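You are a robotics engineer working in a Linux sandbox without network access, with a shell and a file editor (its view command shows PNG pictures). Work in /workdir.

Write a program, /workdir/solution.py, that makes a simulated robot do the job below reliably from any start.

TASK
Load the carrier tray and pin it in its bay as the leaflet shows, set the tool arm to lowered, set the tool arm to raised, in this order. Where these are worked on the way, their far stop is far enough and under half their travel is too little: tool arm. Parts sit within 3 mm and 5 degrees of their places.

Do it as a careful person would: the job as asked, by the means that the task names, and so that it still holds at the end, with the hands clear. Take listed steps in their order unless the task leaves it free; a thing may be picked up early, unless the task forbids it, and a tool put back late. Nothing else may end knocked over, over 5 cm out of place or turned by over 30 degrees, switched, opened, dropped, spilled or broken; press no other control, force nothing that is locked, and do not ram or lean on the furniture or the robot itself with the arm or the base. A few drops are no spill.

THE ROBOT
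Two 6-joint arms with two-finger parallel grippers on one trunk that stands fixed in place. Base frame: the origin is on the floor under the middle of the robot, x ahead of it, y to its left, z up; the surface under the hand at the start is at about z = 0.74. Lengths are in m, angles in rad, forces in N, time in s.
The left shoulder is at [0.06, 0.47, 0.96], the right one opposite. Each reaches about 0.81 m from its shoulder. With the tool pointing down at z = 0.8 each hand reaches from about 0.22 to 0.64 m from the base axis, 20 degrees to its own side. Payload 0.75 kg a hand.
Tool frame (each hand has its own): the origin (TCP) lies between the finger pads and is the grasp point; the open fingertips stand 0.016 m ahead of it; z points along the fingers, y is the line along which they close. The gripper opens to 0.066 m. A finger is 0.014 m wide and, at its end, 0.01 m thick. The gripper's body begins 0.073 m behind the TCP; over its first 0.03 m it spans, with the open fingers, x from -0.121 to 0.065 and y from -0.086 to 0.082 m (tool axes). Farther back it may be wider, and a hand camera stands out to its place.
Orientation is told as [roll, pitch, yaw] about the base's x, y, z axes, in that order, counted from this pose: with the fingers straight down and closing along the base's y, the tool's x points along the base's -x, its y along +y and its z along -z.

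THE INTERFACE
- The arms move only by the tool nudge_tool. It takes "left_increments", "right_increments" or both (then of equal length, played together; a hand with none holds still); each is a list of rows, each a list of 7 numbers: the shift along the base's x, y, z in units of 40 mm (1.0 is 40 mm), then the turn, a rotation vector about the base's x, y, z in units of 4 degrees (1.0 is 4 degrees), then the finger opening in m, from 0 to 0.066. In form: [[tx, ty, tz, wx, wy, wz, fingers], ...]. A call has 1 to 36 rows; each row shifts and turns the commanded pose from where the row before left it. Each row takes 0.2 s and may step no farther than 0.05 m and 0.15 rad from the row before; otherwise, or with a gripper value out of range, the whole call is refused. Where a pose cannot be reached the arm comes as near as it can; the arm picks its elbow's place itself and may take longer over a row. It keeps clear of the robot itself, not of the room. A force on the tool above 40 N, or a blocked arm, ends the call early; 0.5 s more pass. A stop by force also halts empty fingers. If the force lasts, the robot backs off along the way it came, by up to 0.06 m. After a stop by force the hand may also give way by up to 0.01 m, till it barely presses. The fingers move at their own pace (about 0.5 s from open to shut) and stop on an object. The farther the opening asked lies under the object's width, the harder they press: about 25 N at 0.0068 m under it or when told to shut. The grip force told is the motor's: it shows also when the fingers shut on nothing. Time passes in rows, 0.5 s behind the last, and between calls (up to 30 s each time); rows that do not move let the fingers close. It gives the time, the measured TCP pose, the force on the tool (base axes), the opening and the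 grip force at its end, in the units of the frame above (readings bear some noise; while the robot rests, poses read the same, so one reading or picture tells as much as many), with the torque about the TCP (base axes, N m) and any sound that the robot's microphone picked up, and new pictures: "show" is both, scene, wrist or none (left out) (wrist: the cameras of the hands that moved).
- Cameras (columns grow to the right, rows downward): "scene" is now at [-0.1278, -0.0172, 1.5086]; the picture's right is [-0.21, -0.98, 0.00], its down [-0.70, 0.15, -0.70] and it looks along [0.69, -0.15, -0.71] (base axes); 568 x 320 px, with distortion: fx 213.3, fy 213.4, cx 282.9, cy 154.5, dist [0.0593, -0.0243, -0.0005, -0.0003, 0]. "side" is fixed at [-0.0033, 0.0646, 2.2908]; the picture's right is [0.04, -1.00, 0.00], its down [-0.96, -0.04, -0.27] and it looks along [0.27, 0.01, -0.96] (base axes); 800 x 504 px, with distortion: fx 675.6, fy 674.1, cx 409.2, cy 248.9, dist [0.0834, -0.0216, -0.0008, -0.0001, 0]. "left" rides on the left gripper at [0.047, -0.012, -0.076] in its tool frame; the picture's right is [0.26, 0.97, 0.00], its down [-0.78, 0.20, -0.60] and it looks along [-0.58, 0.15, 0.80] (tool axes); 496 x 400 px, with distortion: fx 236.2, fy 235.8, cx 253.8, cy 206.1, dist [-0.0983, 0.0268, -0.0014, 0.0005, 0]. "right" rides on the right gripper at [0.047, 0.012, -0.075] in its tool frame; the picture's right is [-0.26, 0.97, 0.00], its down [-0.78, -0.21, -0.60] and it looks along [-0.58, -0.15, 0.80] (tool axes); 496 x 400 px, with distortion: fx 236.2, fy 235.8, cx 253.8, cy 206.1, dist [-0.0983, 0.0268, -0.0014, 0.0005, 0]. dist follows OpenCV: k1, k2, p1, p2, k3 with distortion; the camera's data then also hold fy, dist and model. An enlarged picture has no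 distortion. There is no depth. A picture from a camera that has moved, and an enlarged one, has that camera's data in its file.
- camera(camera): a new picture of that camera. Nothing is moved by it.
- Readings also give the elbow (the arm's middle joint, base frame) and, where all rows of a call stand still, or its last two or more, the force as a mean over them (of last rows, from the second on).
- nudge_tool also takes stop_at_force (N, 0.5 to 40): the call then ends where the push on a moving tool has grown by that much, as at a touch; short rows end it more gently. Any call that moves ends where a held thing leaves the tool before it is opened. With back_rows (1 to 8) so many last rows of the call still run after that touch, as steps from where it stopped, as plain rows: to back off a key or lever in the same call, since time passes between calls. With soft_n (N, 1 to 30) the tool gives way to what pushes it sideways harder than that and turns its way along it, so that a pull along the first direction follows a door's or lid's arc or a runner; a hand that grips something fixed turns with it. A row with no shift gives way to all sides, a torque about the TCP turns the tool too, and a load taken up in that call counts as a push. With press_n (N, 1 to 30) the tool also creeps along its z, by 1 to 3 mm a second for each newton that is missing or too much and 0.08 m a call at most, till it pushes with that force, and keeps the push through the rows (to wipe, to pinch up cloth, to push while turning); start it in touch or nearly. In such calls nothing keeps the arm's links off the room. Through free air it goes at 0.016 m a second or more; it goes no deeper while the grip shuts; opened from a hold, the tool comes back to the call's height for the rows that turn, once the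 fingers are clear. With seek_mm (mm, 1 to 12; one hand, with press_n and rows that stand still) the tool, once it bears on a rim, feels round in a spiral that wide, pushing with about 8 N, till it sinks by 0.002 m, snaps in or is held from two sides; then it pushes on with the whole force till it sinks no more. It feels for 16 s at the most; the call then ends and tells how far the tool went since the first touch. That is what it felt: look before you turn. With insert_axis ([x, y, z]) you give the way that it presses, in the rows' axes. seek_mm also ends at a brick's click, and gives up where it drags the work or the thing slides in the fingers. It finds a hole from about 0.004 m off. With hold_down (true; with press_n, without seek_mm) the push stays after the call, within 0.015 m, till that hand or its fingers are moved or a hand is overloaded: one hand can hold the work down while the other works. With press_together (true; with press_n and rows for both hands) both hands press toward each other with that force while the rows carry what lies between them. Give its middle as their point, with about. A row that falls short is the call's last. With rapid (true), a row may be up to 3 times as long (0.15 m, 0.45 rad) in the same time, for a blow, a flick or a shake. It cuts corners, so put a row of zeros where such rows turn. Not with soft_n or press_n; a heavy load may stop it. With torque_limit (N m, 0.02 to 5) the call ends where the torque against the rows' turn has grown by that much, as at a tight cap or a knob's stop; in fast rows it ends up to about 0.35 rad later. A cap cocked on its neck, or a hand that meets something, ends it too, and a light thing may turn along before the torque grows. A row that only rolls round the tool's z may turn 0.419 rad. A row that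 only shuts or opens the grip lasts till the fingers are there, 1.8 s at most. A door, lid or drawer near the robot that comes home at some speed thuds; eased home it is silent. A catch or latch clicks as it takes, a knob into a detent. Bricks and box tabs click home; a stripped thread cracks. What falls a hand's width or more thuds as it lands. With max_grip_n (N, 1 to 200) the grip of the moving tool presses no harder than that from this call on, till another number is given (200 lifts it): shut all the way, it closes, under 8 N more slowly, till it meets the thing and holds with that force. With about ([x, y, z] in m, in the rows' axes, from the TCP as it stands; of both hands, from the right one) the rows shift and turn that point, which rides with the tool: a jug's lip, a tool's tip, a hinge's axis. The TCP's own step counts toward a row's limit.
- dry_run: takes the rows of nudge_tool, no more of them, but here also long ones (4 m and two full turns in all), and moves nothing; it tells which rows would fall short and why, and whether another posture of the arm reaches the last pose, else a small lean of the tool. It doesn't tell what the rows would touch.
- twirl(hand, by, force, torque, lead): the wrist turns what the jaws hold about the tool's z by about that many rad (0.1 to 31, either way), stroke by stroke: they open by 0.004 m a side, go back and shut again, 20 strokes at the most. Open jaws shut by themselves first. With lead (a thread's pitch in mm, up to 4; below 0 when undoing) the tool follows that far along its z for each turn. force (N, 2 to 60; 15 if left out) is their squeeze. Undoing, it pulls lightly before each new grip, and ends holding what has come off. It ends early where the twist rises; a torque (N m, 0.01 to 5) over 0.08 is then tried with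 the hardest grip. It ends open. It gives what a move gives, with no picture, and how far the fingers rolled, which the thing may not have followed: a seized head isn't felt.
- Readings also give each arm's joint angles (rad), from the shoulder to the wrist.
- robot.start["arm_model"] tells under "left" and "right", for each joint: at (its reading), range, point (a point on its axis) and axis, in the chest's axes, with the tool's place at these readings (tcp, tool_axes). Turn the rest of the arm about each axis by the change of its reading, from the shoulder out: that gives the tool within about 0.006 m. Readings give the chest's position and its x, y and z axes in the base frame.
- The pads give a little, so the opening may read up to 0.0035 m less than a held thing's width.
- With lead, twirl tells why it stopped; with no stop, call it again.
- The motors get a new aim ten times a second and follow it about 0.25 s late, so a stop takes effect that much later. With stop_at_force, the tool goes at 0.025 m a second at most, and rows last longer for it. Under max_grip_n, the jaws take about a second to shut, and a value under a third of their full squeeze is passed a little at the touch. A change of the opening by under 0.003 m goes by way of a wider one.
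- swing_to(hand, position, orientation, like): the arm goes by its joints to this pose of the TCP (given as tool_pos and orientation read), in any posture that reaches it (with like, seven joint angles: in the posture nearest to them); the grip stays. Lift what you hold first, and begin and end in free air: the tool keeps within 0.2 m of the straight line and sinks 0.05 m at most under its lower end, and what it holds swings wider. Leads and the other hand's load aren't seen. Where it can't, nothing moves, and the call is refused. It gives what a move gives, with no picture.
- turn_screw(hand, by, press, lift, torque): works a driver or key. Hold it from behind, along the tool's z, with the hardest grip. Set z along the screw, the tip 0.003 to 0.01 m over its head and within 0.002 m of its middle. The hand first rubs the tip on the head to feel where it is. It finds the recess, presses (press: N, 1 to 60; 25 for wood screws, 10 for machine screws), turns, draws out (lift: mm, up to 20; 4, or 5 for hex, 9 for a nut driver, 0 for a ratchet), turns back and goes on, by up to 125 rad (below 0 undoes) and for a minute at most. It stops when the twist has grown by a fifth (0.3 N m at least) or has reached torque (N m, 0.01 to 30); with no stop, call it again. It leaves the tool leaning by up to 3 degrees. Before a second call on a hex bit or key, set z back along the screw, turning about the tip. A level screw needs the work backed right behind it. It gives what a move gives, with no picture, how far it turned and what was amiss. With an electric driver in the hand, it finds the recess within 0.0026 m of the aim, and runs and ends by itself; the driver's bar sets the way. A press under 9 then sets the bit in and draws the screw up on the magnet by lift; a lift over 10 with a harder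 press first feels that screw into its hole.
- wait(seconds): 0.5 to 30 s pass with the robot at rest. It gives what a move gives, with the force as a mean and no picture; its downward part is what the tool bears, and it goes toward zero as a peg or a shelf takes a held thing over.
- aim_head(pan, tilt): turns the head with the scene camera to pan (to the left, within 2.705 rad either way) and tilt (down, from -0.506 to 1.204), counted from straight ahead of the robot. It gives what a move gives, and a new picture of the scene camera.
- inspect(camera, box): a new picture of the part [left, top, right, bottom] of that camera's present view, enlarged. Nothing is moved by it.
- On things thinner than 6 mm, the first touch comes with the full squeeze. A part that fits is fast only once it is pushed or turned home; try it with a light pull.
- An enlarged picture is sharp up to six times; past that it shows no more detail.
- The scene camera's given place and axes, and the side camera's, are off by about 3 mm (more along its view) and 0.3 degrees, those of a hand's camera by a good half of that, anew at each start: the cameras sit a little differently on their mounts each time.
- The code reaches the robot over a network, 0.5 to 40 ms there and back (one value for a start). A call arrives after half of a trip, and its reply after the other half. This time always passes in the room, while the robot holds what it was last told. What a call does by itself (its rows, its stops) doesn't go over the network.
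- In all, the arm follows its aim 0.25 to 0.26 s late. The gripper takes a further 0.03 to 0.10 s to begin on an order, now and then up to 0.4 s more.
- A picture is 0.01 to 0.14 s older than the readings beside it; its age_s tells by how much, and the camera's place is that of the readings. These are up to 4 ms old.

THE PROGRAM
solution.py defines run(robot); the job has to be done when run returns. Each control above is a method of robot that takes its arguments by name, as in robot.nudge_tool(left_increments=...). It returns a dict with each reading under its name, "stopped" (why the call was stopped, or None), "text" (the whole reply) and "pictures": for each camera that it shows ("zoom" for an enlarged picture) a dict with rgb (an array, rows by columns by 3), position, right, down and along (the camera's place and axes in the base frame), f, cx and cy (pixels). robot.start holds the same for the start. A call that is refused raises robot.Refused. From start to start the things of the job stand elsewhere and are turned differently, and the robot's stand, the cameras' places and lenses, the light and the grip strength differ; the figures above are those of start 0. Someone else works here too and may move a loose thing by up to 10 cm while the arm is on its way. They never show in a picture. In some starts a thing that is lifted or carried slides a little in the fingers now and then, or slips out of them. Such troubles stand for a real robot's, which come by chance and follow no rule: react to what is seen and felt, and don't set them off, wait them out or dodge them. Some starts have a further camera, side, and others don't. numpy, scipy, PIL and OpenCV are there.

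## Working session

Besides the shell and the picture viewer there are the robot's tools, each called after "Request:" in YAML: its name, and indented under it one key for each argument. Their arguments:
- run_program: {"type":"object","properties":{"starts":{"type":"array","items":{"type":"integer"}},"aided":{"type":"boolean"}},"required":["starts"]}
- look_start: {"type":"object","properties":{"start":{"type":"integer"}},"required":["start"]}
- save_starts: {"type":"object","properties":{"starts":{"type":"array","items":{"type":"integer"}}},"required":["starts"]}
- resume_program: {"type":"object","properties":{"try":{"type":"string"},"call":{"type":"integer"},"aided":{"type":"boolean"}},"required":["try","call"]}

Start 0 reads:
time_s: 0.0
left_tool_pos: [0.3437, 0.0858, 1.0413]
left_orientation: [0.012, 0.007, 0.0]
left_wrist_force: [0.8, -1.4, 0.0]
left_wrist_torque: [0.02, -0.01, -0.01]
left_finger_gap: 0.066
left_grip_force: 0.1
left_joint angles: [0.935, 0.443, 0.0, 1.007, 0.0, 1.705, 0.934]
left_elbow: [0.1719, 0.3248, 1.2049]
right_tool_pos: [0.314, -0.1645, 1.0996]
right_orientation: [-0.01, 0.003, -0.002]
right_wrist_force: [0.0, -0.5, 0.3]
right_wrist_torque: [0.02, 0.0, -0.01]
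right_finger_gap: 0.0659
right_grip_force: 0.1
right_joint angles: [0.878, 0.15, 0.0, 1.248, -0.003, 1.754, 0.878]
right_elbow: [0.1238, -0.3928, 1.2496]
chest position: [-0.0, -0.0001, 0.9601]
chest axes: [[1.0, -0.0002, 0.0], [0.0002, 1.0, 0.0], [0.0, 0.0, 1.0]]
head pan, tilt: [-0.213, 0.791]
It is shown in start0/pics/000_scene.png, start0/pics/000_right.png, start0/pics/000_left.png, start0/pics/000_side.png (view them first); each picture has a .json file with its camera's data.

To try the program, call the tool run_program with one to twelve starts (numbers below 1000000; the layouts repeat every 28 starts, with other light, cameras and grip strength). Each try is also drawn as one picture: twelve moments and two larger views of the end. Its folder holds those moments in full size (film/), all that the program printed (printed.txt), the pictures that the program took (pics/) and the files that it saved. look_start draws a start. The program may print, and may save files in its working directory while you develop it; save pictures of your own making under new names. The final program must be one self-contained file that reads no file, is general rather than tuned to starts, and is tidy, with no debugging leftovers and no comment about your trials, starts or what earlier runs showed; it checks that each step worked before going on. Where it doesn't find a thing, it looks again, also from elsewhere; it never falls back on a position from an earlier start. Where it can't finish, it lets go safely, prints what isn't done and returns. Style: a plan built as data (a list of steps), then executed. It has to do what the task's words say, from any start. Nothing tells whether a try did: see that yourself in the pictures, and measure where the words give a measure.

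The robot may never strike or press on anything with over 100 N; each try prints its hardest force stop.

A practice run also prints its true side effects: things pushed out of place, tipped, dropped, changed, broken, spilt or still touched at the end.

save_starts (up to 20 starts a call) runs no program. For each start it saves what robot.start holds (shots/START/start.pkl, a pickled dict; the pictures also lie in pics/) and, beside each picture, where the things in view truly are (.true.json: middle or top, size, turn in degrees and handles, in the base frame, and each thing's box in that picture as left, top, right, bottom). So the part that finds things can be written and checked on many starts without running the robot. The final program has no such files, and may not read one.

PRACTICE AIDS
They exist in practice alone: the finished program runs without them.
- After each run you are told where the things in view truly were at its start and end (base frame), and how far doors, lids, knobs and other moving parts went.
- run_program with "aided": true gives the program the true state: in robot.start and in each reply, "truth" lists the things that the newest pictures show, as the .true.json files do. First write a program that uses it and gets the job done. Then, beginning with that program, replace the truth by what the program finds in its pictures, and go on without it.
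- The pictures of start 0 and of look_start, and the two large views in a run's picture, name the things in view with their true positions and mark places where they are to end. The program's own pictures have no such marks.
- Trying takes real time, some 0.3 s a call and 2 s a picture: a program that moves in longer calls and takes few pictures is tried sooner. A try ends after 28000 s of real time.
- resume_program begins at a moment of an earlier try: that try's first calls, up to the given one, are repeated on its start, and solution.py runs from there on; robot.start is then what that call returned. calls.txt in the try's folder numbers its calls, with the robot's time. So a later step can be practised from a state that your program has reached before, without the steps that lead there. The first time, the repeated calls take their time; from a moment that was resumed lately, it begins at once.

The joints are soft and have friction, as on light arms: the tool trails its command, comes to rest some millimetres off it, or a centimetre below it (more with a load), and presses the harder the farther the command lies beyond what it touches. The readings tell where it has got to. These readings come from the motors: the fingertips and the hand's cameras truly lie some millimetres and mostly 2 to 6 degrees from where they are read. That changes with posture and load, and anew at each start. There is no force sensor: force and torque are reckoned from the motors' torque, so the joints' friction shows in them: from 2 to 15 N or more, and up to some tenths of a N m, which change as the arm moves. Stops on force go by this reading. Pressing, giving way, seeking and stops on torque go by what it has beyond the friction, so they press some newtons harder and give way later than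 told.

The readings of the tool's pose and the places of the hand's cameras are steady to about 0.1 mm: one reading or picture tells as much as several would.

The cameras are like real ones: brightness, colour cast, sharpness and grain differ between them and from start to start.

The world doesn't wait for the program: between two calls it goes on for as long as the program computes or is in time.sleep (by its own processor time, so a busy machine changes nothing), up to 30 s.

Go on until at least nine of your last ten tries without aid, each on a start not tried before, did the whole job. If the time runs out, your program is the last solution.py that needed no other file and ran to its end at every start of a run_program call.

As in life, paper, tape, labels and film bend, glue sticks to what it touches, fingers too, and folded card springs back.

```bash
cd /workdir; ls -laR . | head -50; cat start0/pics/*.json | head -150
```

```text
.:
total 16
drwxr-xr-x  4 agent agent 4096 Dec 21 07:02 .
drwxr-xr-x 22 root  root  4096 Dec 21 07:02 ..
drwxr-xr-x  2 agent agent 4096 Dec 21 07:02 pics
drwxr-xr-x  3 agent agent 4096 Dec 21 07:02 start0

./pics:
total 8
drwxr-xr-x 2 agent agent 4096 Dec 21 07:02 .
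drwxr-xr-x 4 agent agent 4096 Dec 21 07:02 ..

./start0:
total 12
drwxr-xr-x 3 agent agent 4096 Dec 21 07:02 .
drwxr-xr-x 4 agent agent 4096 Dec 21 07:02 ..
drwxr-xr-x 2 agent agent 4096 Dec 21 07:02 pics

./start0/pics:
total 1272
drwxr-xr-x 2 agent agent   4096 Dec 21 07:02 .
drwxr-xr-x 3 agent agent   4096 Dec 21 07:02 ..
-rw-r--r-- 1 agent agent    276 Jan  1  1970 000_left.json
-rw-r--r-- 1 agent agent 263929 Jan  1  1970 000_left.png
-rw-r--r-- 1 agent agent    278 Jan  1  1970 000_right.json
-rw-r--r-- 1 agent agent 256299 Jan  1  1970 000_right.png
-rw-r--r-- 1 agent agent    280 Jan  1  1970 000_scene.json
-rw-r--r-- 1 agent agent 285155 Jan  1  1970 000_scene.png
-rw-r--r-- 1 agent agent    278 Jan  1  1970 000_side.json
-rw-r--r-- 1 agent agent 465408 Jan  1  1970 000_side.png
{"position": [0.2977, 0.0713, 1.1177], "right": [-0.2561, 0.9666, 0.0134], "down": [0.7803, 0.1985, 0.593], "along": [0.5704, 0.1623, -0.8051], "f": 236.2, "cx": 253.8, "cy": 206.1, "fy": 235.8, "dist": [-0.0983, 0.0268, -0.0014, 0.0005, 0], "model": "radial", "age_s": 0.037}{"position": [0.267, -0.1508, 1.1745], "right": [0.2565, 0.9665, -0.0109], "down": [0.7779, -0.1998, 0.5958], "along": [0.5737, -0.1613, -0.803], "f": 236.2, "cx": 253.8, "cy": 206.1, "fy": 235.8, "dist": [-0.0983, 0.0268, -0.0014, 0.0005, 0], "model": "radial", "age_s": 0.039}{"position": [-0.1278, -0.0172, 1.5086], "right": [-0.2123, -0.9772, 0.0], "down": [-0.6952, 0.151, -0.7028], "along": [0.6868, -0.1492, -0.7114], "f": 213.3, "cx": 282.9, "cy": 154.5, "fy": 213.4, "dist": [0.0593, -0.0243, -0.0005, -0.0003, 0], "model": "radial", "age_s": 0.036}{"position": [-0.0033, 0.0646, 2.2908], "right": [0.0438, -0.999, 0.0], "down": [-0.9622, -0.0422, -0.2692], "along": [0.2689, 0.0118, -0.9631], "f": 675.6, "cx": 409.2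, "cy": 248.9, "fy": 674.1, "dist": [0.0834, -0.0216, -0.0008, -0.0001, 0], "model": "radial", "age_s": 0.066}
```

View /workdir/start0/pics/000_scene.png

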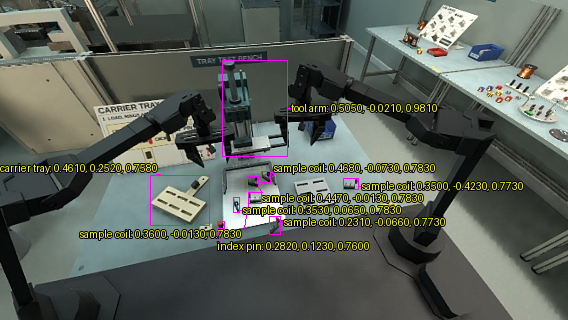

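View /workdir/start0/pics/000_side.png

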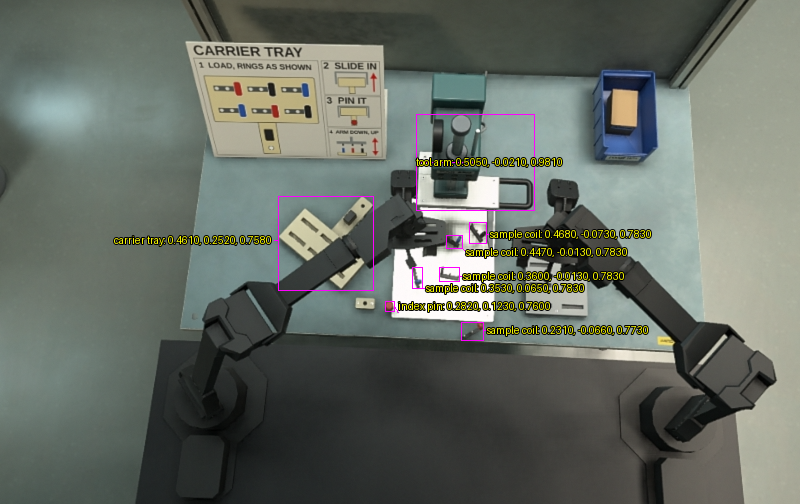

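View /workdir/start0/pics/000_left.png

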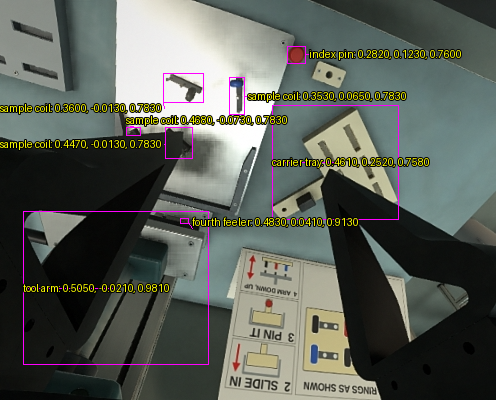

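View /workdir/start0/pics/000_right.png

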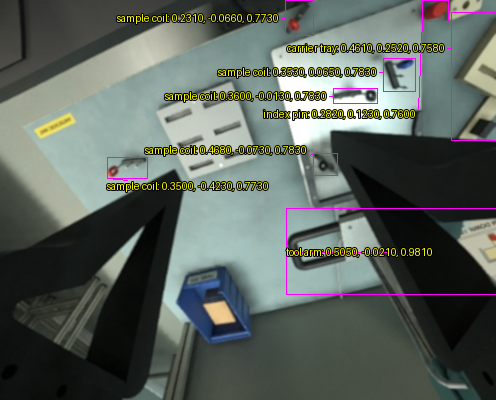

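Request:
save_starts:
  starts: [0,1,2,3,4,5,6,7,8,9,10,11,12,13,14,15,16,17,18,19]

```text
shots/0: start.pkl, pics/000_scene.true.json, pics/000_right.true.json, pics/000_left.true.json, pics/000_side.true.json
shots/1: start.pkl, pics/000_scene.true.json, pics/000_right.true.json, pics/000_left.true.json, pics/000_side.true.json
shots/2: start.pkl, pics/000_scene.true.json, pics/000_right.true.json, pics/000_left.true.json, pics/000_side.true.json
shots/3: start.pkl, pics/000_scene.true.json, pics/000_right.true.json, pics/000_left.true.json, pics/000_side.true.json
shots/4: start.pkl, pics/000_scene.true.json, pics/000_right.true.json, pics/000_left.true.json, pics/000_side.true.json
shots/5: start.pkl, pics/000_scene.true.json, pics/000_right.true.json, pics/000_left.true.json, pics/000_side.true.json
shots/6: start.pkl, pics/000_scene.true.json, pics/000_right.true.json, pics/000_left.true.json, pics/000_side.true.json
shots/7: start.pkl, pics/000_scene.true.json, pics/000_right.true.json, pics/000_left.true.json, pics/000_side.true.json
shots/8: start.pkl, pics/000_scene.true.json, pics/000_right.true.json, pics/000_left.true.json, pics/000_side.true.json
shots/9: start.pkl, pics/000_scene.true.json, pics/000_right.true.json, pics/000_left.true.json, pics/000_side.true.json
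shots/10: start.pkl, pics/000_scene.true.json, pics/000_right.true.json, pics/000_left.true.json, pics/000_side.true.json
shots/11: start.pkl, pics/000_scene.true.json, pics/000_right.true.json, pics/000_left.true.json, pics/000_side.true.json
shots/12: start.pkl, pics/000_scene.true.json, pics/000_right.true.json, pics/000_left.true.json, pics/000_side.true.json
shots/13: start.pkl, pics/000_scene.true.json, pics/000_right.true.json, pics/000_left.true.json, pics/000_side.true.json
shots/14: start.pkl, pics/000_scene.true.json, pics/000_right.true.json, pics/000_left.true.json, pics/000_side.true.json
shots/15: start.pkl, pics/000_scene.true.json, pics/000_right.true.json, pics/000_left.true.json, pics/000_side.true.json
shots/16: start.pkl, pics/000_scene.true.json, pics/000_right.true.json, pics/000_left.true.json, pics/000_side.true.json
shots/17: start.pkl, pics/000_scene.true.json, pics/000_right.true.json, pics/000_left.true.json, pics/000_side.true.json
shots/18: start.pkl, pics/000_scene.true.json, pics/000_right.true.json, pics/000_left.true.json, pics/000_side.true.json
shots/19: start.pkl, pics/000_scene.true.json, pics/000_right.true.json, pics/000_left.true.json, pics/000_side.true.json
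```

```bash
cd /workdir; ls -R shots | head -40; cat shots/0/pics/*side*.true.json; nproc; free -g; python3 -c "import cv2,scipy,numpy,sys;print(cv2.__version__,scipy.__version__,numpy.__version__,sys.version)"; pip list 2>/dev/null
```

```text
shots:
0
1
10
11
12
13
14
15
16
17
18
19
2
3
4
5
6
7
8
9

shots/0:
pics
start.pkl

shots/0/pics:
000_left.json
000_left.png
000_left.true.json
000_right.json
000_right.png
000_right.true.json
000_scene.json
000_scene.png
000_scene.true.json
000_side.json
000_side.png
000_side.true.json

{"time_s": 0.0, "things": [{"name": "carrier tray", "centre": [0.461, 0.252, 0.758], "size": [0.196, 0.206, 0.036], "yaw": 53.0, "tilt": 0, "foot_top_z": [0.74, 0.776], "box": [278, 196, 373, 290]}, {"name": "sample coil", "centre": [0.231, -0.066, 0.773], "size": [0.046, 0.017, 0.067], "yaw": -58.0, "tilt": 0, "foot_top_z": [0.74, 0.807], "box": [461, 322, 483, 340]}, {"name": "sample coil", "centre": [0.468, -0.073, 0.783], "size": [0.046, 0.017, 0.067], "yaw": -144.0, "tilt": 0, "foot_top_z": [0.75, 0.817], "box": [469, 222, 486, 243]}, {"name": "sample coil", "centre": [0.447, -0.013, 0.783], "size": [0.046, 0.017, 0.067], "yaw": -119.0, "tilt": 0, "foot_top_z": [0.75, 0.817], "box": [446, 235, 462, 248]}, {"name": "sample coil", "centre": [0.353, 0.065, 0.783], "size": [0.046, 0.017, 0.067], "yaw": -164.0, "tilt": 0, "foot_top_z": [0.75, 0.817], "box": [412, 267, 422, 288]}, {"name": "sample coil", "centre": [0.35, -0.423, 0.773], "size": [0.046, 0.017, 0.067], "yaw": -104.0, "tilt": 0, "foot_top_z": [0.74, 0.807]}, {"name": "sample coil", "centre": [0.36, -0.013, 0.783], "size": [0.046, 0.017, 0.067], "yaw": 82.0, "tilt": 0, "foot_top_z": [0.75, 0.817], "box": [439, 267, 459, 281]}, {"name": "index pin", "centre": [0.282, 0.123, 0.76], "size":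 [0.02, 0.02, 0.041], "yaw": -147.0, "tilt": 0, "foot_top_z": [0.74, 0.781], "box": [385, 301, 394, 311]}, {"name": "tool arm", "centre": [0.505, -0.021, 0.981], "handles": [[0.505, -0.169, 0.938]], "moves": "slides", "axis": [0.0, 0.0, -1.0], "now": 0.0, "shut_open": [0.0, 0.08], "box": [416, 114, 534, 210]}, {"name": "fourth feeler", "centre": [0.483, 0.041, 0.913], "moves": "slides", "axis": [0.0, 0.0, 1.0], "now": -0.0, "shut_open": [0.0, 0.007]}]}2
               total        used        free      shared  buff/cache   available
Mem:               3           0           3           0           0           3
Swap:              0           0           0
4.12.0 1.16.1 2.3.5 3.13.15 (main, Aug  5 2026, 12:25:43) [GCC 15.3.0]
```

Request:
save_starts:
  starts: [20,21,22,23,24,25,26,27,28,29,30,31,32,33,34,35,36,37,38,39]

```text
shots/20: start.pkl, pics/000_scene.true.json, pics/000_right.true.json, pics/000_left.true.json, pics/000_side.true.json
shots/21: start.pkl, pics/000_scene.true.json, pics/000_right.true.json, pics/000_left.true.json, pics/000_side.true.json
shots/22: start.pkl, pics/000_scene.true.json, pics/000_right.true.json, pics/000_left.true.json, pics/000_side.true.json
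shots/23: start.pkl, pics/000_scene.true.json, pics/000_right.true.json, pics/000_left.true.json, pics/000_side.true.json
shots/24: start.pkl, pics/000_scene.true.json, pics/000_right.true.json, pics/000_left.true.json, pics/000_side.true.json
shots/25: start.pkl, pics/000_scene.true.json, pics/000_right.true.json, pics/000_left.true.json, pics/000_side.true.json
shots/26: start.pkl, pics/000_scene.true.json, pics/000_right.true.json, pics/000_left.true.json, pics/000_side.true.json
shots/27: start.pkl, pics/000_scene.true.json, pics/000_right.true.json, pics/000_left.true.json, pics/000_side.true.json
shots/28: start.pkl, pics/000_scene.true.json, pics/000_right.true.json, pics/000_left.true.json, pics/000_side.true.json
shots/29: start.pkl, pics/000_scene.true.json, pics/000_right.true.json, pics/000_left.true.json, pics/000_side.true.json
shots/30: start.pkl, pics/000_scene.true.json, pics/000_right.true.json, pics/000_left.true.json, pics/000_side.true.json
shots/31: start.pkl, pics/000_scene.true.json, pics/000_right.true.json, pics/000_left.true.json, pics/000_side.true.json
shots/32: start.pkl, pics/000_scene.true.json, pics/000_right.true.json, pics/000_left.true.json, pics/000_side.true.json
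shots/33: start.pkl, pics/000_scene.true.json, pics/000_right.true.json, pics/000_left.true.json, pics/000_side.true.json
shots/34: start.pkl, pics/000_scene.true.json, pics/000_right.true.json, pics/000_left.true.json, pics/000_side.true.json
shots/35: start.pkl, pics/000_scene.true.json, pics/000_right.true.json, pics/000_left.true.json, pics/000_side.true.json
shots/36: start.pkl, pics/000_scene.true.json, pics/000_right.true.json, pics/000_left.true.json, pics/000_side.true.json
shots/37: start.pkl, pics/000_scene.true.json, pics/000_right.true.json, pics/000_left.true.json, pics/000_side.true.json
shots/38: start.pkl, pics/000_scene.true.json, pics/000_right.true.json, pics/000_left.true.json, pics/000_side.true.json
shots/39: start.pkl, pics/000_scene.true.json, pics/000_right.true.json, pics/000_left.true.json, pics/000_side.true.json
```

```bash
cd /workdir; cat > ld.py <<'E'
import pickle,json,glob
import numpy as np
def start(n): return pickle.load(open(f'shots/{n}/start.pkl','rb'))
def truth(n):
    f=sorted(glob.glob(f'shots/{n}/pics/*.true.json'))
    return json.load(open(f[0]))['things']
E
python3 -c "
from ld import *
s=start(0)
for k,v in s.items():
    if k!='pictures': print(k,':',v)
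for k,v in s['pictures'].items(): print(k,{a:(b if a!='rgb' else b.shape) for a,b in v.items()})
for n in range(20):
    s=start(n)
    print(n,list(s['pictures']), s['left_tool_pos'],s['right_tool_pos'],s['head pan, tilt'],s['chest position'])
    for t in truth(n): print('   ',{k:v for k,v in t.items() if k not in('box','tilt')})
" | cut -c1-2500 | head -150
```

```text
stopped : None
text : time_s: 0.0
left_tool_pos: [0.3437, 0.0858, 1.0413]
left_orientation: [0.012, 0.007, 0.0]
left_wrist_force: [0.8, -1.4, 0.0]
left_wrist_torque: [0.02, -0.01, -0.01]
left_finger_gap: 0.066
left_grip_force: 0.1
left_joint angles: [0.935, 0.443, 0.0, 1.007, 0.0, 1.705, 0.934]
left_elbow: [0.1719, 0.3248, 1.2049]
right_tool_pos: [0.314, -0.1645, 1.0996]
right_orientation: [-0.01, 0.003, -0.002]
right_wrist_force: [0.0, -0.5, 0.3]
right_wrist_torque: [0.02, 0.0, -0.01]
right_finger_gap: 0.0659
right_grip_force: 0.1
right_joint angles: [0.878, 0.15, 0.0, 1.248, -0.003, 1.754, 0.878]
right_elbow: [0.1238, -0.3928, 1.2496]
chest position: [-0.0, -0.0001, 0.9601]
chest axes: [[1.0, -0.0002, 0.0], [0.0002, 1.0, 0.0], [0.0, 0.0, 1.0]]
head pan, tilt: [-0.213, 0.791]
time_s : 0.0
left_tool_pos : [0.3437, 0.0858, 1.0413]
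left_orientation : [0.012, 0.007, 0.0]
left_wrist_force : [0.8, -1.4, 0.0]
left_wrist_torque : [0.02, -0.01, -0.01]
left_finger_gap : 0.066
left_grip_force : 0.1
left_joint angles : [0.935, 0.443, 0.0, 1.007, 0.0, 1.705, 0.934]
left_elbow : [0.1719, 0.3248, 1.2049]
right_tool_pos : [0.314, -0.1645, 1.0996]
right_orientation : [-0.01, 0.003, -0.002]
right_wrist_force : [0.0, -0.5, 0.3]
right_wrist_torque : [0.02, 0.0, -0.01]
right_finger_gap : 0.0659
right_grip_force : 0.1
right_joint angles : [0.878, 0.15, 0.0, 1.248, -0.003, 1.754, 0.878]
right_elbow : [0.1238, -0.3928, 1.2496]
chest position : [-0.0, -0.0001, 0.9601]
chest axes : [[1.0, -0.0002, 0.0], [0.0002, 1.0, 0.0], [0.0, 0.0, 1.0]]
head pan, tilt : [-0.213, 0.791]
arm_model : {'left': {'at': [0.9348, 0.44384, 0.0, 1.00758, -0.00035, 1.70501, 0.9334], 'range': [[-3.05433, 3.05433], [-1.81514, 1.22173], [0.0, 0.0], [0.03491, 3.10669], [-3.05433, 3.05433], [-1.8326, 2.19911], [-3.05433, 3.05433]], 'point': [[0.06, 0.47, -0.0481], [0.06, 0.47, 0.0], [0.06, 0.47, 0.0], [0.1685, 0.3231, 0.2454], [0.2864, 0.1634, 0.2692], [0.3454, 0.0835, 0.2811], [0.3445, 0.0848, 0.1764]], 'axis': [[0.0, 0.0, -1.0], [0.8045, 0.594, 0.0], [0.0, 0.0, 0.0], [0.8045, 0.594, 0.0], [-0.5897, 0.7988, -0.1192], [0.8045, 0.594, 0.0004], [0.0085, -0.0121, 0.9999]], 'slides': [False, False, False, False, False, False, False], 'tcp': [0.3438, 0.0859, 0.0814], 'tool_axes': [[-1.0, 0.0004, 0.0077], [0.0005, 0.9999, 0.0121], [-0.0077, 0.0121, -0.9999]]}, 'right': {'at': [0.8786, 0.1508, 0.0, 1.24721, -0.00262, 1.75423, 0.87808], 'range': [[-3.05433, 3.05433], [-1.81514, 1.22173], [0.0, 0.0], [0.03491, 3.10669], [-3.05433, 3.05433], [-1.8326, 2.19911], [-3.05433, 3.05433]], 'point': [[0.06, -0.47, -0.048], [0.06, -0.47, 0.0], [0.06, -0.47, 0.0], [0.1263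, -0.39, 0.2877], [0.2521, -0.2383, 0.3221], [0.315, -0.1625, 0.3393], [0.3145, -0.1635, 0.2345]], 'axis': [[0.0, 0.0, 1.0], [-0.7698, 0.6383, 0.0], [0.0, 0.0, 0.0], [-0.7698, 0.6383, 0.0], [0.6287, 0.7583, 0.172], [-0.7695, 0.6386, -0.0026], [-0.0047, -0.0098, -0.9999]], 'slides': [False, False, False, False, False, False, False], 'tcp': [0.3141, -0.1644, 0.1395], 'tool_axes': [[-1.0, 0.0009, 0.0039], [0.0008, 1.0, -0.0098], [-0.0039, -0.0098, -0.9999]]}}
scene {'position': array([-0.1278, -0.0172,  1.5086]), 'right': array([-0.2123, -0.9772,  0.    ]), 'down': array([-0.6952,  0.151 , -0.7028]), 'along': array([ 0.6868, -0.1492, -0.7114]), 'f': 213.3, 'cx': 282.9, 'cy': 154.5, 'fy': 213.4, 'dist': array([ 0.0593, -0.0243, -0.0005, -0.0003,  0.    ]), 'model': 'radial', 'age_s': 0.036, 'rgb': (320, 568, 3)}
right {'position': array([ 0.267 , -0.1508,  1.1745]), 'right': array([ 0.2565,  0.9665, -0.0109]), 'down': array([ 0.7779, -0.1998,  0.5958]), 'along': array([ 0.5737, -0.1613, -0.803 ]), 'f': 236.2, 'cx': 253.8, 'cy': 206.1, 'fy': 235.8, 'dist': array([-0.0983,  0.0268, -0.0014,  0.0005,  0.    ]), 'model': 'radial', 'age_s': 0.039, 'rgb': (400, 496, 3)}
left {'position': array([0.2977, 0.0713, 1.1177]), 'right': array([-0.2561,  0.9666,  0.0134]), 'down': array([0.7803, 0.1985, 0.593 ]), 'along': array([ 0.5704,  0.1623, -0.8051]), 'f': 236.2, 'cx': 253.8, 'cy': 206.1, 'fy': 235.8, 'dist': array([-0.0983,  0.0268, -0.0014,  0.0005,  0.    ]), 'model': 'radial', 'age_s': 0.037, 'rgb': (400, 496, 3)}
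side {'position': array([-0.0033,  0.0646,  2.2908]), 'right': array([ 0.0438, -0.999 ,  0.    ]), 'down': array([-0.9622, -0.0422, -0.2692]), 'along': array([ 0.2689,  0.0118, -0.9631]), 'f': 675.6, 'cx': 409.2, 'cy': 248.9, 'fy': 674.1, 'dist': array([ 0.0834, -0.0216, -0.0008, -0.0001,  0.    ]), 'model': 'radial', 'age_s': 0.066, 'rgb': (504, 800, 3)}
0 ['scene', 'right', 'left', 'side'] [0.3437, 0.0858, 1.0413] [0.314, -0.1645, 1.0996] [-0.213, 0.791] [-0.0, -0.0001, 0.9601]
    {'name': 'carrier tray', 'centre': [0.461, 0.252, 0.758], 'size': [0.196, 0.206, 0.036], 'yaw': 53.0, 'foot_top_z': [0.74, 0.776]}
    {'name': 'sample coil', 'centre': [0.231, -0.066, 0.773], 'size': [0.046, 0.017, 0.067], 'yaw': -58.0, 'foot_top_z': [0.74, 0.807]}
    {'name': 'sample coil', 'centre': [0.468, -0.073, 0.783], 'size': [0.046, 0.017, 0.067], 'yaw': -144.0, 'foot_top_z': [0.75, 0.817]}
    {'name': 'sample coil', 'centre': [0.447, -0.013, 0.783], 'size': [0.046, 0.017, 0.067], 'yaw': -119.0, 'foot_top_z': [0.75, 0.817]}
    {'name': 'sample coil', 'centre': [0.353, 0.065, 0.783], 'size': [0.046, 0.017, 0.067], 'yaw': -164.0, 'foot_top_z': [0.75, 0.817]}
    {'name': 'sample coil', 'centre': [0.35, -0.423, 0.773], 'size': [0.046, 0.017, 0.067], 'yaw': -104.0, 'foot_top_z': [0.74, 0.807]}
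    {'name': 'sample coil', 'centre': [0.36, -0.013, 0.783], 'size': [0.046, 0.017, 0.067], 'yaw': 82.0, 'foot_top_z': [0.75, 0.817]}
    {'name': 'index pin', 'centre': [0.282, 0.123, 0.76], 'size': [0.02, 0.02, 0.041], 'yaw': -147.0, 'foot_top_z': [0.74, 0.781]}
    {'name': 'tool arm', 'centre': [0.505, -0.021, 0.981], 'handles': [[0.505, -0.169, 0.938]], 'moves': 'slides', 'axis': [0.0, 0.0, -1.0], 'now': 0.0, 'shut_open': [0.0, 0.08]}
    {'name': 'fourth feeler', 'centre': [0.483, 0.041, 0.913], 'moves': 'slides', 'axis': [0.0, 0.0, 1.0], 'now': -0.0, 'shut_open': [0.0, 0.007]}
1 ['scene', 'right', 'left', 'side'] [0.3962, 0.4709, 1.0721] [0.3498, -0.3714, 1.0772] [-0.065, 0.761] [-0.0001, -0.0, 0.96]
    {'name': 'carrier tray', 'centre': [0.462, 0.179, 0.758], 'size': [0.196, 0.206, 0.036], 'yaw': -166.0, 'foot_top_z': [0.74, 0.776]}
    {'name': 'sample coil', 'centre': [0.323, -0.13, 0.783], 'size': [0.046, 0.017, 0.067], 'yaw': -129.0, 'foot_top_z': [0.75, 0.817]}
    {'name': 'sample coil', 'centre': [0.259, -0.201, 0.783], 'size': [0.046, 0.017, 0.067], 'yaw': 50.0, 'foot_top_z': [0.75, 0.817]}
    {'name': 'sample coil', 'centre': [0.283, -0.266, 0.773], 'size': [0.046, 0.017, 0.067], 'yaw': 6.0, 'foot_top_z': [0.74, 0.807]}
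    {'name': 'sample coil', 'centre': [0.486, -0.425, 0.773], 'size': [0.046, 0.017, 0.067], 'yaw': 37.0, 'foot_top_z': [0.74, 0.807]}
    {'name': 'sample coil', 'centre': [0.46, -0.268, 0.773], 'size': [0.046, 0.017, 0.067], 'yaw': -14.0, 'foot_top_z': [0.74, 0.807]}
    {'name': 'sample coil', 'centre': [0.539, -0.297, 0.773], 'size': [0.046, 0.017, 0.067], 'yaw': -93.0, 'foot_top_z': [0.74, 0.807]}
    {'name': 'index pin', 'centre': [0.268, 0.025, 0.76], 'size': [0.02, 0.02, 0.041], 'yaw': 126.0, 'foot_top_z': [0.74, 0.781]}
    {'name': 'tool arm', 'centre': [0.505, -0.121, 0.981], 'handles': [[0.505, -0.269, 0.938]], 'moves': 'slides', 'axis': [0.0, 0.0, -1.0], 'now': 0.0, 'shut_open': [0.0, 0.08]}
2 ['scene', 'right', 'left', 'side'] [0.2883, 0.0327, 1.0691] [0.3026, -0.1851, 1.113] [0.023, 0.651] [-0.0001, 0.0001, 0.9599]
    {'name': 'carrier tray', 'centre': [0.494, 0.253, 0.758], 'size': [0.196, 0.206, 0.036], 'yaw': 122.0, 'foot_top_z': [0.74, 0.776]}
    {'name': 'sample coil', 'centre': [0.558, -0.385, 0.773], 'size': [0.046, 0.017, 0.067], 'yaw': 86.0, 'foot_top_z': [0.74, 0.807]}
    {'name': 'sample coil', 'centre': [0.557, -0.25, 0.773], 'size': [0.046, 0.017, 0.067], 'yaw': 121.0, 'foot_top_z': [0.74, 0.807]}
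    {'name': 'sample coil', 'centre': [0.323, -0.22, 0.773], 'size': [0.046, 0.017, 0.067], 'yaw': -45.0, 'foot_top_z': [0.74, 0.807]}
    {'name': 'sample coil', 'centre': [0.494, -0.043, 0.783], 'size': [0.046, 0.017, 0.067], 'yaw': 88.0, 'foot_top_z': [0.75, 0.817]}
    {'name': 'sample coil', 'centre': [0.441, -0.203, 0.747], 'size': [0.046, 0.017, 0.067], 'yaw': 120.0, 'foot_top_z': [0.731, 0.763]}
    {'name': 'sample coil', 'centre': [0.579, -0.071, 0.783], 'size': [0.046, 0.017, 0.067], 'yaw': -35.0, 'foot_top_z': [0.75, 0.817]}
    {'name': 'index pin', 'centre': [0.279, 0.002, 0.76], 'size': [0.02, 0.02, 0.041], 'yaw': 44.0, 'foot_top_z': [0.74, 0.781]}
    {'name': 'tool arm', 'centre': [0.555, -0.071, 0.981], 'handles': [[0.555, -0.219, 0.938]], 'moves': 'slides', 'axis': [0.0, 0.0, -1.0], 'now': 0.0, 'shut_open': [0.0, 0.08]}
    {'name': 'fifth feeler', 'centre': [0.533, -0.07, 0.913], 'moves': 'slides', 'axis': [0.0, 0.0, 1.0], 'now': -0.0, 'shut_open': [0.0, 0.007]}
3 ['scene', 'right', 'left', 'side'] [0.2882, 0.0316, 1.063] [0.3535, -0.2817, 1.1109] [0.155, 0.752] [-0.0001, 0.0001, 0.9601]
    {'name': 'carrier tray', 'centre': [0.448, 0.33, 0.758], 'size': [0.196, 0.206, 0.036], 'yaw': -176.0, 'foot_top_z': [0.74, 0.776]}
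    {'name': 'sample coil', 'centre': [0.415, -0.354, 0.773], 'size': [0.046, 0.017, 0.067], 'yaw': 159.0, 'foot_top_z': [0.74, 0.807]}
    {'name': 'sample coil', 'centre': [0.301, -0.437, 0.773], 'size': [0.046, 0.017, 0.067], 'yaw': 1.0, 'foot_top_z': [0.74, 0.807]}
    {'name': 'sample coil', 'centre': [0.534, -0.025, 0.783], 'size': [0.046, 0.017, 0.067], 'yaw': -54.0, 'foot_top_z': [0.75, 0.817]}
    {'name': 'sample coil', 'centre': [0.395, 0.013, 0.783], 'size': [0.046, 0.017, 0.067], 'yaw': -81.0, 'foot_top_z': [0.75, 0.817]}
    {'name': 'sample coil', 'centre': [0.522, -0.183, 0.773], 'size': [0.046, 0.017, 0.067], 'yaw': 174.0, 'foot_top_z': [0.74, 0.807]}
    {'name': 'sample coil', 'centre': [0.456, -0.203, 0.773], 'size': [0.046, 0.017, 0.067], 'yaw': 131.0, 'foot_top_z': [0.74, 0.807]}
    {'name': 'index pin', 'centre': [0.253, 0.158, 0.76], 'size': [0.02, 0.02, 0.041], 'yaw': -125.0, 'foot_top_z': [0.74, 0.781]}
    {'name': 'tool arm', 'centre': [0.505, -0.021, 0.981], 'handles': [[0.505, -0.169, 0.938]], 'moves': 'slides', 'axis': [0.0, 0.0, -1.0], 'now': 0.0, 'shut_open': [0.0, 0.08]}
    {'name': 'fourth feeler', 'centre': [0.483, 0.042, 0.913], 'moves': 'slides', 'axis': [0.0, 0.0, 1.0], 'now': -0.0, 'shut_open': [0.0, 0.007]}
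    {'name': 'fifth feeler', 'centre': [0.483, -0.019, 0.913], 'moves': 'slides', 'axis': [0.0, 0.0, 1.0], 'now': -0.0, 'shut_open': [0.0, 0.007]}
    {'name': 'sixth feeler', 'centre': [0.483, -0.08, 0.913], 'moves': 'slides', 'axis': [0.0, 0.0, 1.0], 'now': -0.0, 'shut_open': [0.0, 0.007]}
4 ['scene', 'right', 'left', 'side'] [0.3236, 0.1445, 1.0434] [0.2727, -0.0985, 1.0935] [0.328, 0.707] [0.0, 0.0, 0.9599]
    {'name': 'carrier tray', 'centre': [0.457, 0.352, 0.758], 'size': [0.196, 0.206, 0.036], 'yaw': -18.0, 'foot_top_z': [0.74, 0.776]}
    {'name': 'sample coil', 'centre': [0.614, -0.196, 0.773], 'size': [0.046, 0.017, 0.067], 'yaw': -124.0, 'foot_top_z': [0.74, 0.807]}
    {'name': 'sample coil', 'centre': [0.315, -0.105, 0.773], 'size': [0.046, 0.017, 0.067], 'yaw': 1.0, 'foot_top_z': [0.74, 0.807]}
    {'name': 'sample coil', 'centre': [0.362, 0.029, 0.783], 'size': [0.046, 0.017, 0.067], 'yaw': -42.0, 'foot_top_z': [0.75, 0.817]}
    {'name': 'sample coil', 'centre': [0.464, 0.069, 0.783], 'size': [0.046, 0.017, 0.067], 'yaw': -104.0, 'foot_top_z': [0.75, 0.817]}
    {'name': 'sample coil', 'centre': [0.527, -0.193, 0.773], 'size': [0.046, 0.017, 0.067], 'yaw': 99.0, 'foot_top_z': [0.74, 0.807]}
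    {'name': 'sample coil', 'centre': [0.434, -0.008, 0.783], 'size': [0.046, 0.017, 0.067], 'yaw': -28.0, 'foot_top_z': [0.75, 0.817]}
    {'name': 'index pin', 'centre': [0.418, -0.082, 0.76], 'size': [0.02, 0.02, 0.041], 'yaw': -125.0, 'foot_top_z': [0.74, 0.781]}
    {'name': 'tool arm', 'centre': [0.555, 0.029, 0.981], 'handles': [[0.555, -0.119, 0.938]], 'moves': 'slides', 'axis': [0.0, 0.0, -1.0], 'now': 0.0, 'shut_open': [0.0, 0.08]}
    {'name': 'fourth feeler', 'centre': [0.533, 0.091, 0.913], 'moves': 'slides', 'axis': [0.0, 0.0, 1.0], 'now': -0.0, 'shut_open': [0.0, 0.007]}
    {'name': 'fifth feeler', 'centre': [0.533, 0.03, 0.913], 'moves': 'slides', 'axis': [0.0, 0.0, 1.0], 'now': -0.0, 'shut_open': [0.0, 0.007]}
5 ['scene', 'right', 'left', 'side'] [0.2821, 0.0685, 1.0958] [0.3959, -0.2804, 1.0433] [0.309, 0.688] [-0.0001, 0.0001, 0.9601]
    {'name': 'carrier tray', 'centre': [0.454, 0.314, 0.758], 'size': [0.196, 0.206, 0.036], 'yaw': -78.0, 'foot_top_z': [0.74, 0.776]}
    {'name': 'sample coil', 'centre': [0.491, -0.278, 0.773], 'size': [0.046, 0.017, 0.067], 'yaw': 157.0, 'foot_top_z': [0.74, 0.807]}
    {'name': 'sample coil', 'centre': [0.344, -0.146, 0.773], 'size': [0.046, 0.017, 0.067], 'yaw': -116.0, 'foot_top_z': [0.74, 0.807]}
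    {'name': 'sample coil', 'centre': [0.43, 0.046, 0.783], 'size': [0.046, 0.017, 0.067], 'yaw': -168.0, 'foot_top_z': [0.75, 0.817]}
    {'name': 'sample coil', 'centre': [0.333, 0.02, 0.783], 'size': [0.046, 0.017, 0.067], 'yaw': -173.0, 'foot_top_z': [0.75, 0.817]}
    {'name': 'sample coil', 'centre': [0.412, -0.051, 0.783], 'size': [0.046, 0.017, 0.067], 'yaw': 123.0, 'foot_top_z': [0.75, 0.817]}
    {'name': 'sample coil', 'centre': [0.46, -0.176, 0.773], 'size': [0.046, 0.017, 0.067], 'yaw': -43.0, 'foot_top_z': [0.74, 0.807]}
    {'name': 'index pin', 'centre': [0.387, 0.163, 0.76], 'size': [0.02, 0.02, 0.041], 'yaw': 41.0, 'foot_top_z': [0.74, 0.781]}
    {'name': 'tool arm', 'centre': [0.505, -0.021, 0.981], 'handles': [[0.505, -0.169, 0.938]], 'moves': 'slides', 'axis': [0.0, 0.0, -1.0], 'now': 0.0, 'shut_open': [0.0, 0.08]}
6 ['scene', 'right', 'left', 'side'] [0.329, 0.1311, 1.0418] [0.3345, -0.1163, 1.0423] [0.063, 0.658] [-0.0001, 0.0002, 0.96]
    {'name': 'carrier tray', 'centre': [0.446, 0.445, 0.758], 'size': [0.196, 0.206, 0.036], 'yaw': -162.0, 'foot_top_z': [0.74, 0.776]}
    {'name': 'sample coil', 'centre': [0.39, -0.098, 0.773], 'size': [0.046, 0.017, 0.067], 'yaw': 11.0, 'foot_top_z': [0.74, 0.807]}
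    {'name': 'sample coil', 'centre': [0.387, 0.091, 0.783], 'size': [0.046, 0.017, 0.067], 'yaw': -127.0, 'foot_top_z': [0.75, 0.817]}
    {'name': 'sample coil', 'centre': [0.413, 0.022, 0.783], 'size': [0.046, 0.017, 0.067], 'yaw': 4.0, 'foot_top_z': [0.75, 0.817]}
    {'name': 'sample coil', 'centre': [0.544, 0.081, 0.783], 'size': [0.046, 0.017, 0.067], 'yaw': 164.0, 'foot_top_z': [0.75, 0.817]}
    {'name': 'sample coil', 'centre': [0.675, -0.159, 0.773], 'size': [0.046, 0.017, 0.067], 'yaw': 153.0, 'foot_top_z': [0.74, 0.807]}
    {'name': 'sample coil', 'centre': [0.29, -0.185, 0.773], 'size': [0.046, 0.017, 0.067], 'yaw': -102.0, 'foot_top_z': [0.74, 0.807]}
    {'name': 'index pin', 'centre': [0.484, 0.225, 0.76], 'size': [0.02, 0.02, 0.041], 'yaw': -12.0, 'foot_top_z': [0.74, 0.781]}
    {'name': 'tool arm', 'centre': [0.555, 0.029, 0.981], 'handles': [[0.555, -0.119, 0.938]], 'moves': 'slides', 'axis': [0.0, 0.0, -1.0], 'now': 0.0, 'shut_open': [0.0, 0.08]}
    {'name': 'fourth feeler', 'centre': [0.533, 0.091, 0.913], 'moves': 'slides', 'axis': [0.0, 0.0, 1.0], 'now': -0.0, 'shut_open': [0.0, 0.007]}
    {'name': 'sixth feeler', 'centre': [0.533, -0.031, 0.913], 'moves': 'slides', 'axis': [0.0, 0.0, 1.0], 'now': -0.0, 'shut_open': [0.0, 0.007]}
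    {'name': 'fifth feeler', 'centre': [0.533, 0.03, 0.913], 'moves': 'slides', 'axis': [0.0, 0.0, 1.0], 'now': -0.0, 'shut_open': [0.0, 0.007]}
7 ['scene', 'right', 'left', 'side'] [0.2838, 0.0594, 1.0798] [0.3496, -0.2975, 1.1273] [-0.073, 0.737] [-0.0001, -0.0001, 0.9602]
    {'name': 'carrier tray', 'centre': [0.505, 0.3, 0.758], 'size': [0.196, 0.206, 0.036], 'yaw': 31.0, 'foot_top_z': [0.74, 0.776]}
    {'name': 'sample coil', 'centre': [0.469, 0.006, 0.783], 'size': [0.046, 0.017, 0.067], 'yaw': -151.0, 'foot_top_z': [0.75, 0.817]}
    {'name': 'sample coil', 'centre': [0.239, -0.348, 0.773], 'size': [0.046, 0.017, 0.067], 'yaw': 96.0, 'foot_top_z': [0.74, 0.807]}
    {'name': 'sample coil', 'centre': [0.457, -0.169, 0.747], 'size': [0.046, 0.017, 0.067], 'yaw': 138.0, 'foot_top_z': [0.736, 0.759]}
    {'name': 'sample coil', 'centre': [0.342, -0.164, 0.773], 'size': [0.046, 0.017, 0.067], 'yaw': -72.0, 'foot_top_z': [0.74, 0.807]}
    {'name': 'sample coil', 'centre': [0.587, -0.164, 0.773], 'size': [0.046, 0.017, 0.067], 'yaw': 6.0, 'foot_top_z': [0.74, 0.807]}
    {'name': 'sample coil', 'centre': [0.386, -0.053, 0.783], 'size': [0.046, 0.017, 0.067], 'yaw': 13.0, 'foot_top_z': [0.75, 0.817]}
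    {'name': 'index pin', 'centre': [0.304, 0.233, 0.76], 'size': [0.02, 0.02, 0.041], 'yaw': -169.0, 'foot_top_z': [0.74, 0.781]}
    {'name': 'tool arm', 'centre': [0.505, -0.021, 0.981], 'handles': [[0.505, -0.169, 0.938]], 'moves': 'slides', 'axis': [0.0, 0.0, -1.0], 'now': 0.0, 'shut_open': [0.0, 0.08]}
    {'name': 'fourth feeler', 'centre': [0.483, 0.042, 0.913], 'moves': 'slides', 'axis': [0.0, 0.0, 1.0], 'now': -0.0, 'shut_open': [0.0, 0.007]}
    {'name': 'fifth feeler', 'centre': [0.483, -0.019, 0.913], 'moves': 'slides', 'axis': [0.0, 0.0, 1.0], 'now': -0.0, 'shut_open': [0.0, 0.007]}
8 ['scene', 'right', 'left', 'side'] [0.2852, 0.0552, 1.0765] [0.2896, -0.2043, 1.1092] [0.229, 0.778] [0.0, 0.0001, 0.96]
    {'name': 'carrier tray', 'centre': [0.419, 0.293, 0.758], 'size': [0.196, 0.206, 0.036], 'yaw': 5.0, 'foot_top_z': [0.74, 0.776]}
    {'name': 'sample coil', 'centre': [0.448, -0.01, 0.783], 'size': [0.046, 0.017, 0.067], 'yaw': -143.0, 'foot_top_z': [0.75, 0.817]}
    {'name': 'sample coil', 'centre': [0.472, 0.072, 0.783], 'size': [0.046, 0.017, 0.067], 'yaw': 51.0, 'foot_top_z': [0.75, 0.817]}
    {'name': 'sample coil', 'centre': [0.594, -0.162, 0.773], 'size': [0.046, 0.017, 0.067], 'yaw': 86.0, 'foot_top_z': [0.74, 0.807]}
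    {'name': 'sample coil', 'centre': [0.435, -0.055, 0.783], 'size': [0.046, 0.017, 0.067], 'yaw': -179.0, 'foot_top_z': [0.75, 0.817]}
    {'name': 'sample coil', 'centre': [0.375, 0.005, 0.783], 'size': [0.046, 0.017, 0.067], 'yaw': 39.0, 'foot_top_z': [0.75, 0.817]}
    {'name': 'sample coil', 'centre': [0.455, -0.24, 0.773], 'size': [0.046, 0.017, 0.067], 'yaw': 127.0, 'foot_top_z': [0.74, 0.807]}
    {'name': 'index pin', 'centre': [0.405, 0.108, 0.76], 'size': [0.02, 0.02, 0.041], 'yaw': -178.0, 'foot_top_z': [0.748, 0.772]}
    {'name': 'tool arm', 'centre': [0.505, -0.021, 0.981], 'handles': [[0.505, -0.169, 0.938]], 'moves': 'slides', 'axis': [0.0, 0.0, -1.0], 'now': 0.0, 'shut_open': [0.0, 0.08]}
    {'name': 'fourth feeler', 'centre': [0.483, 0.041, 0.913], 'moves': 'slides', 'axis': [0.0, 0.0, 1.0], 'now': -0.0, 'shut_open': [0.0, 0.007]}
    {'name': 'fifth feeler', 'centre': [0.483, -0.02, 0.913], 'moves': 'slides', 'axis': [0.0, 0.0, 1.0], 'now': -0.0, 'shut_open': [0.0, 0.007]}Exception ignored on flushing sys.stdout:
BrokenPipeError: [Errno 32] Broken pipe
```

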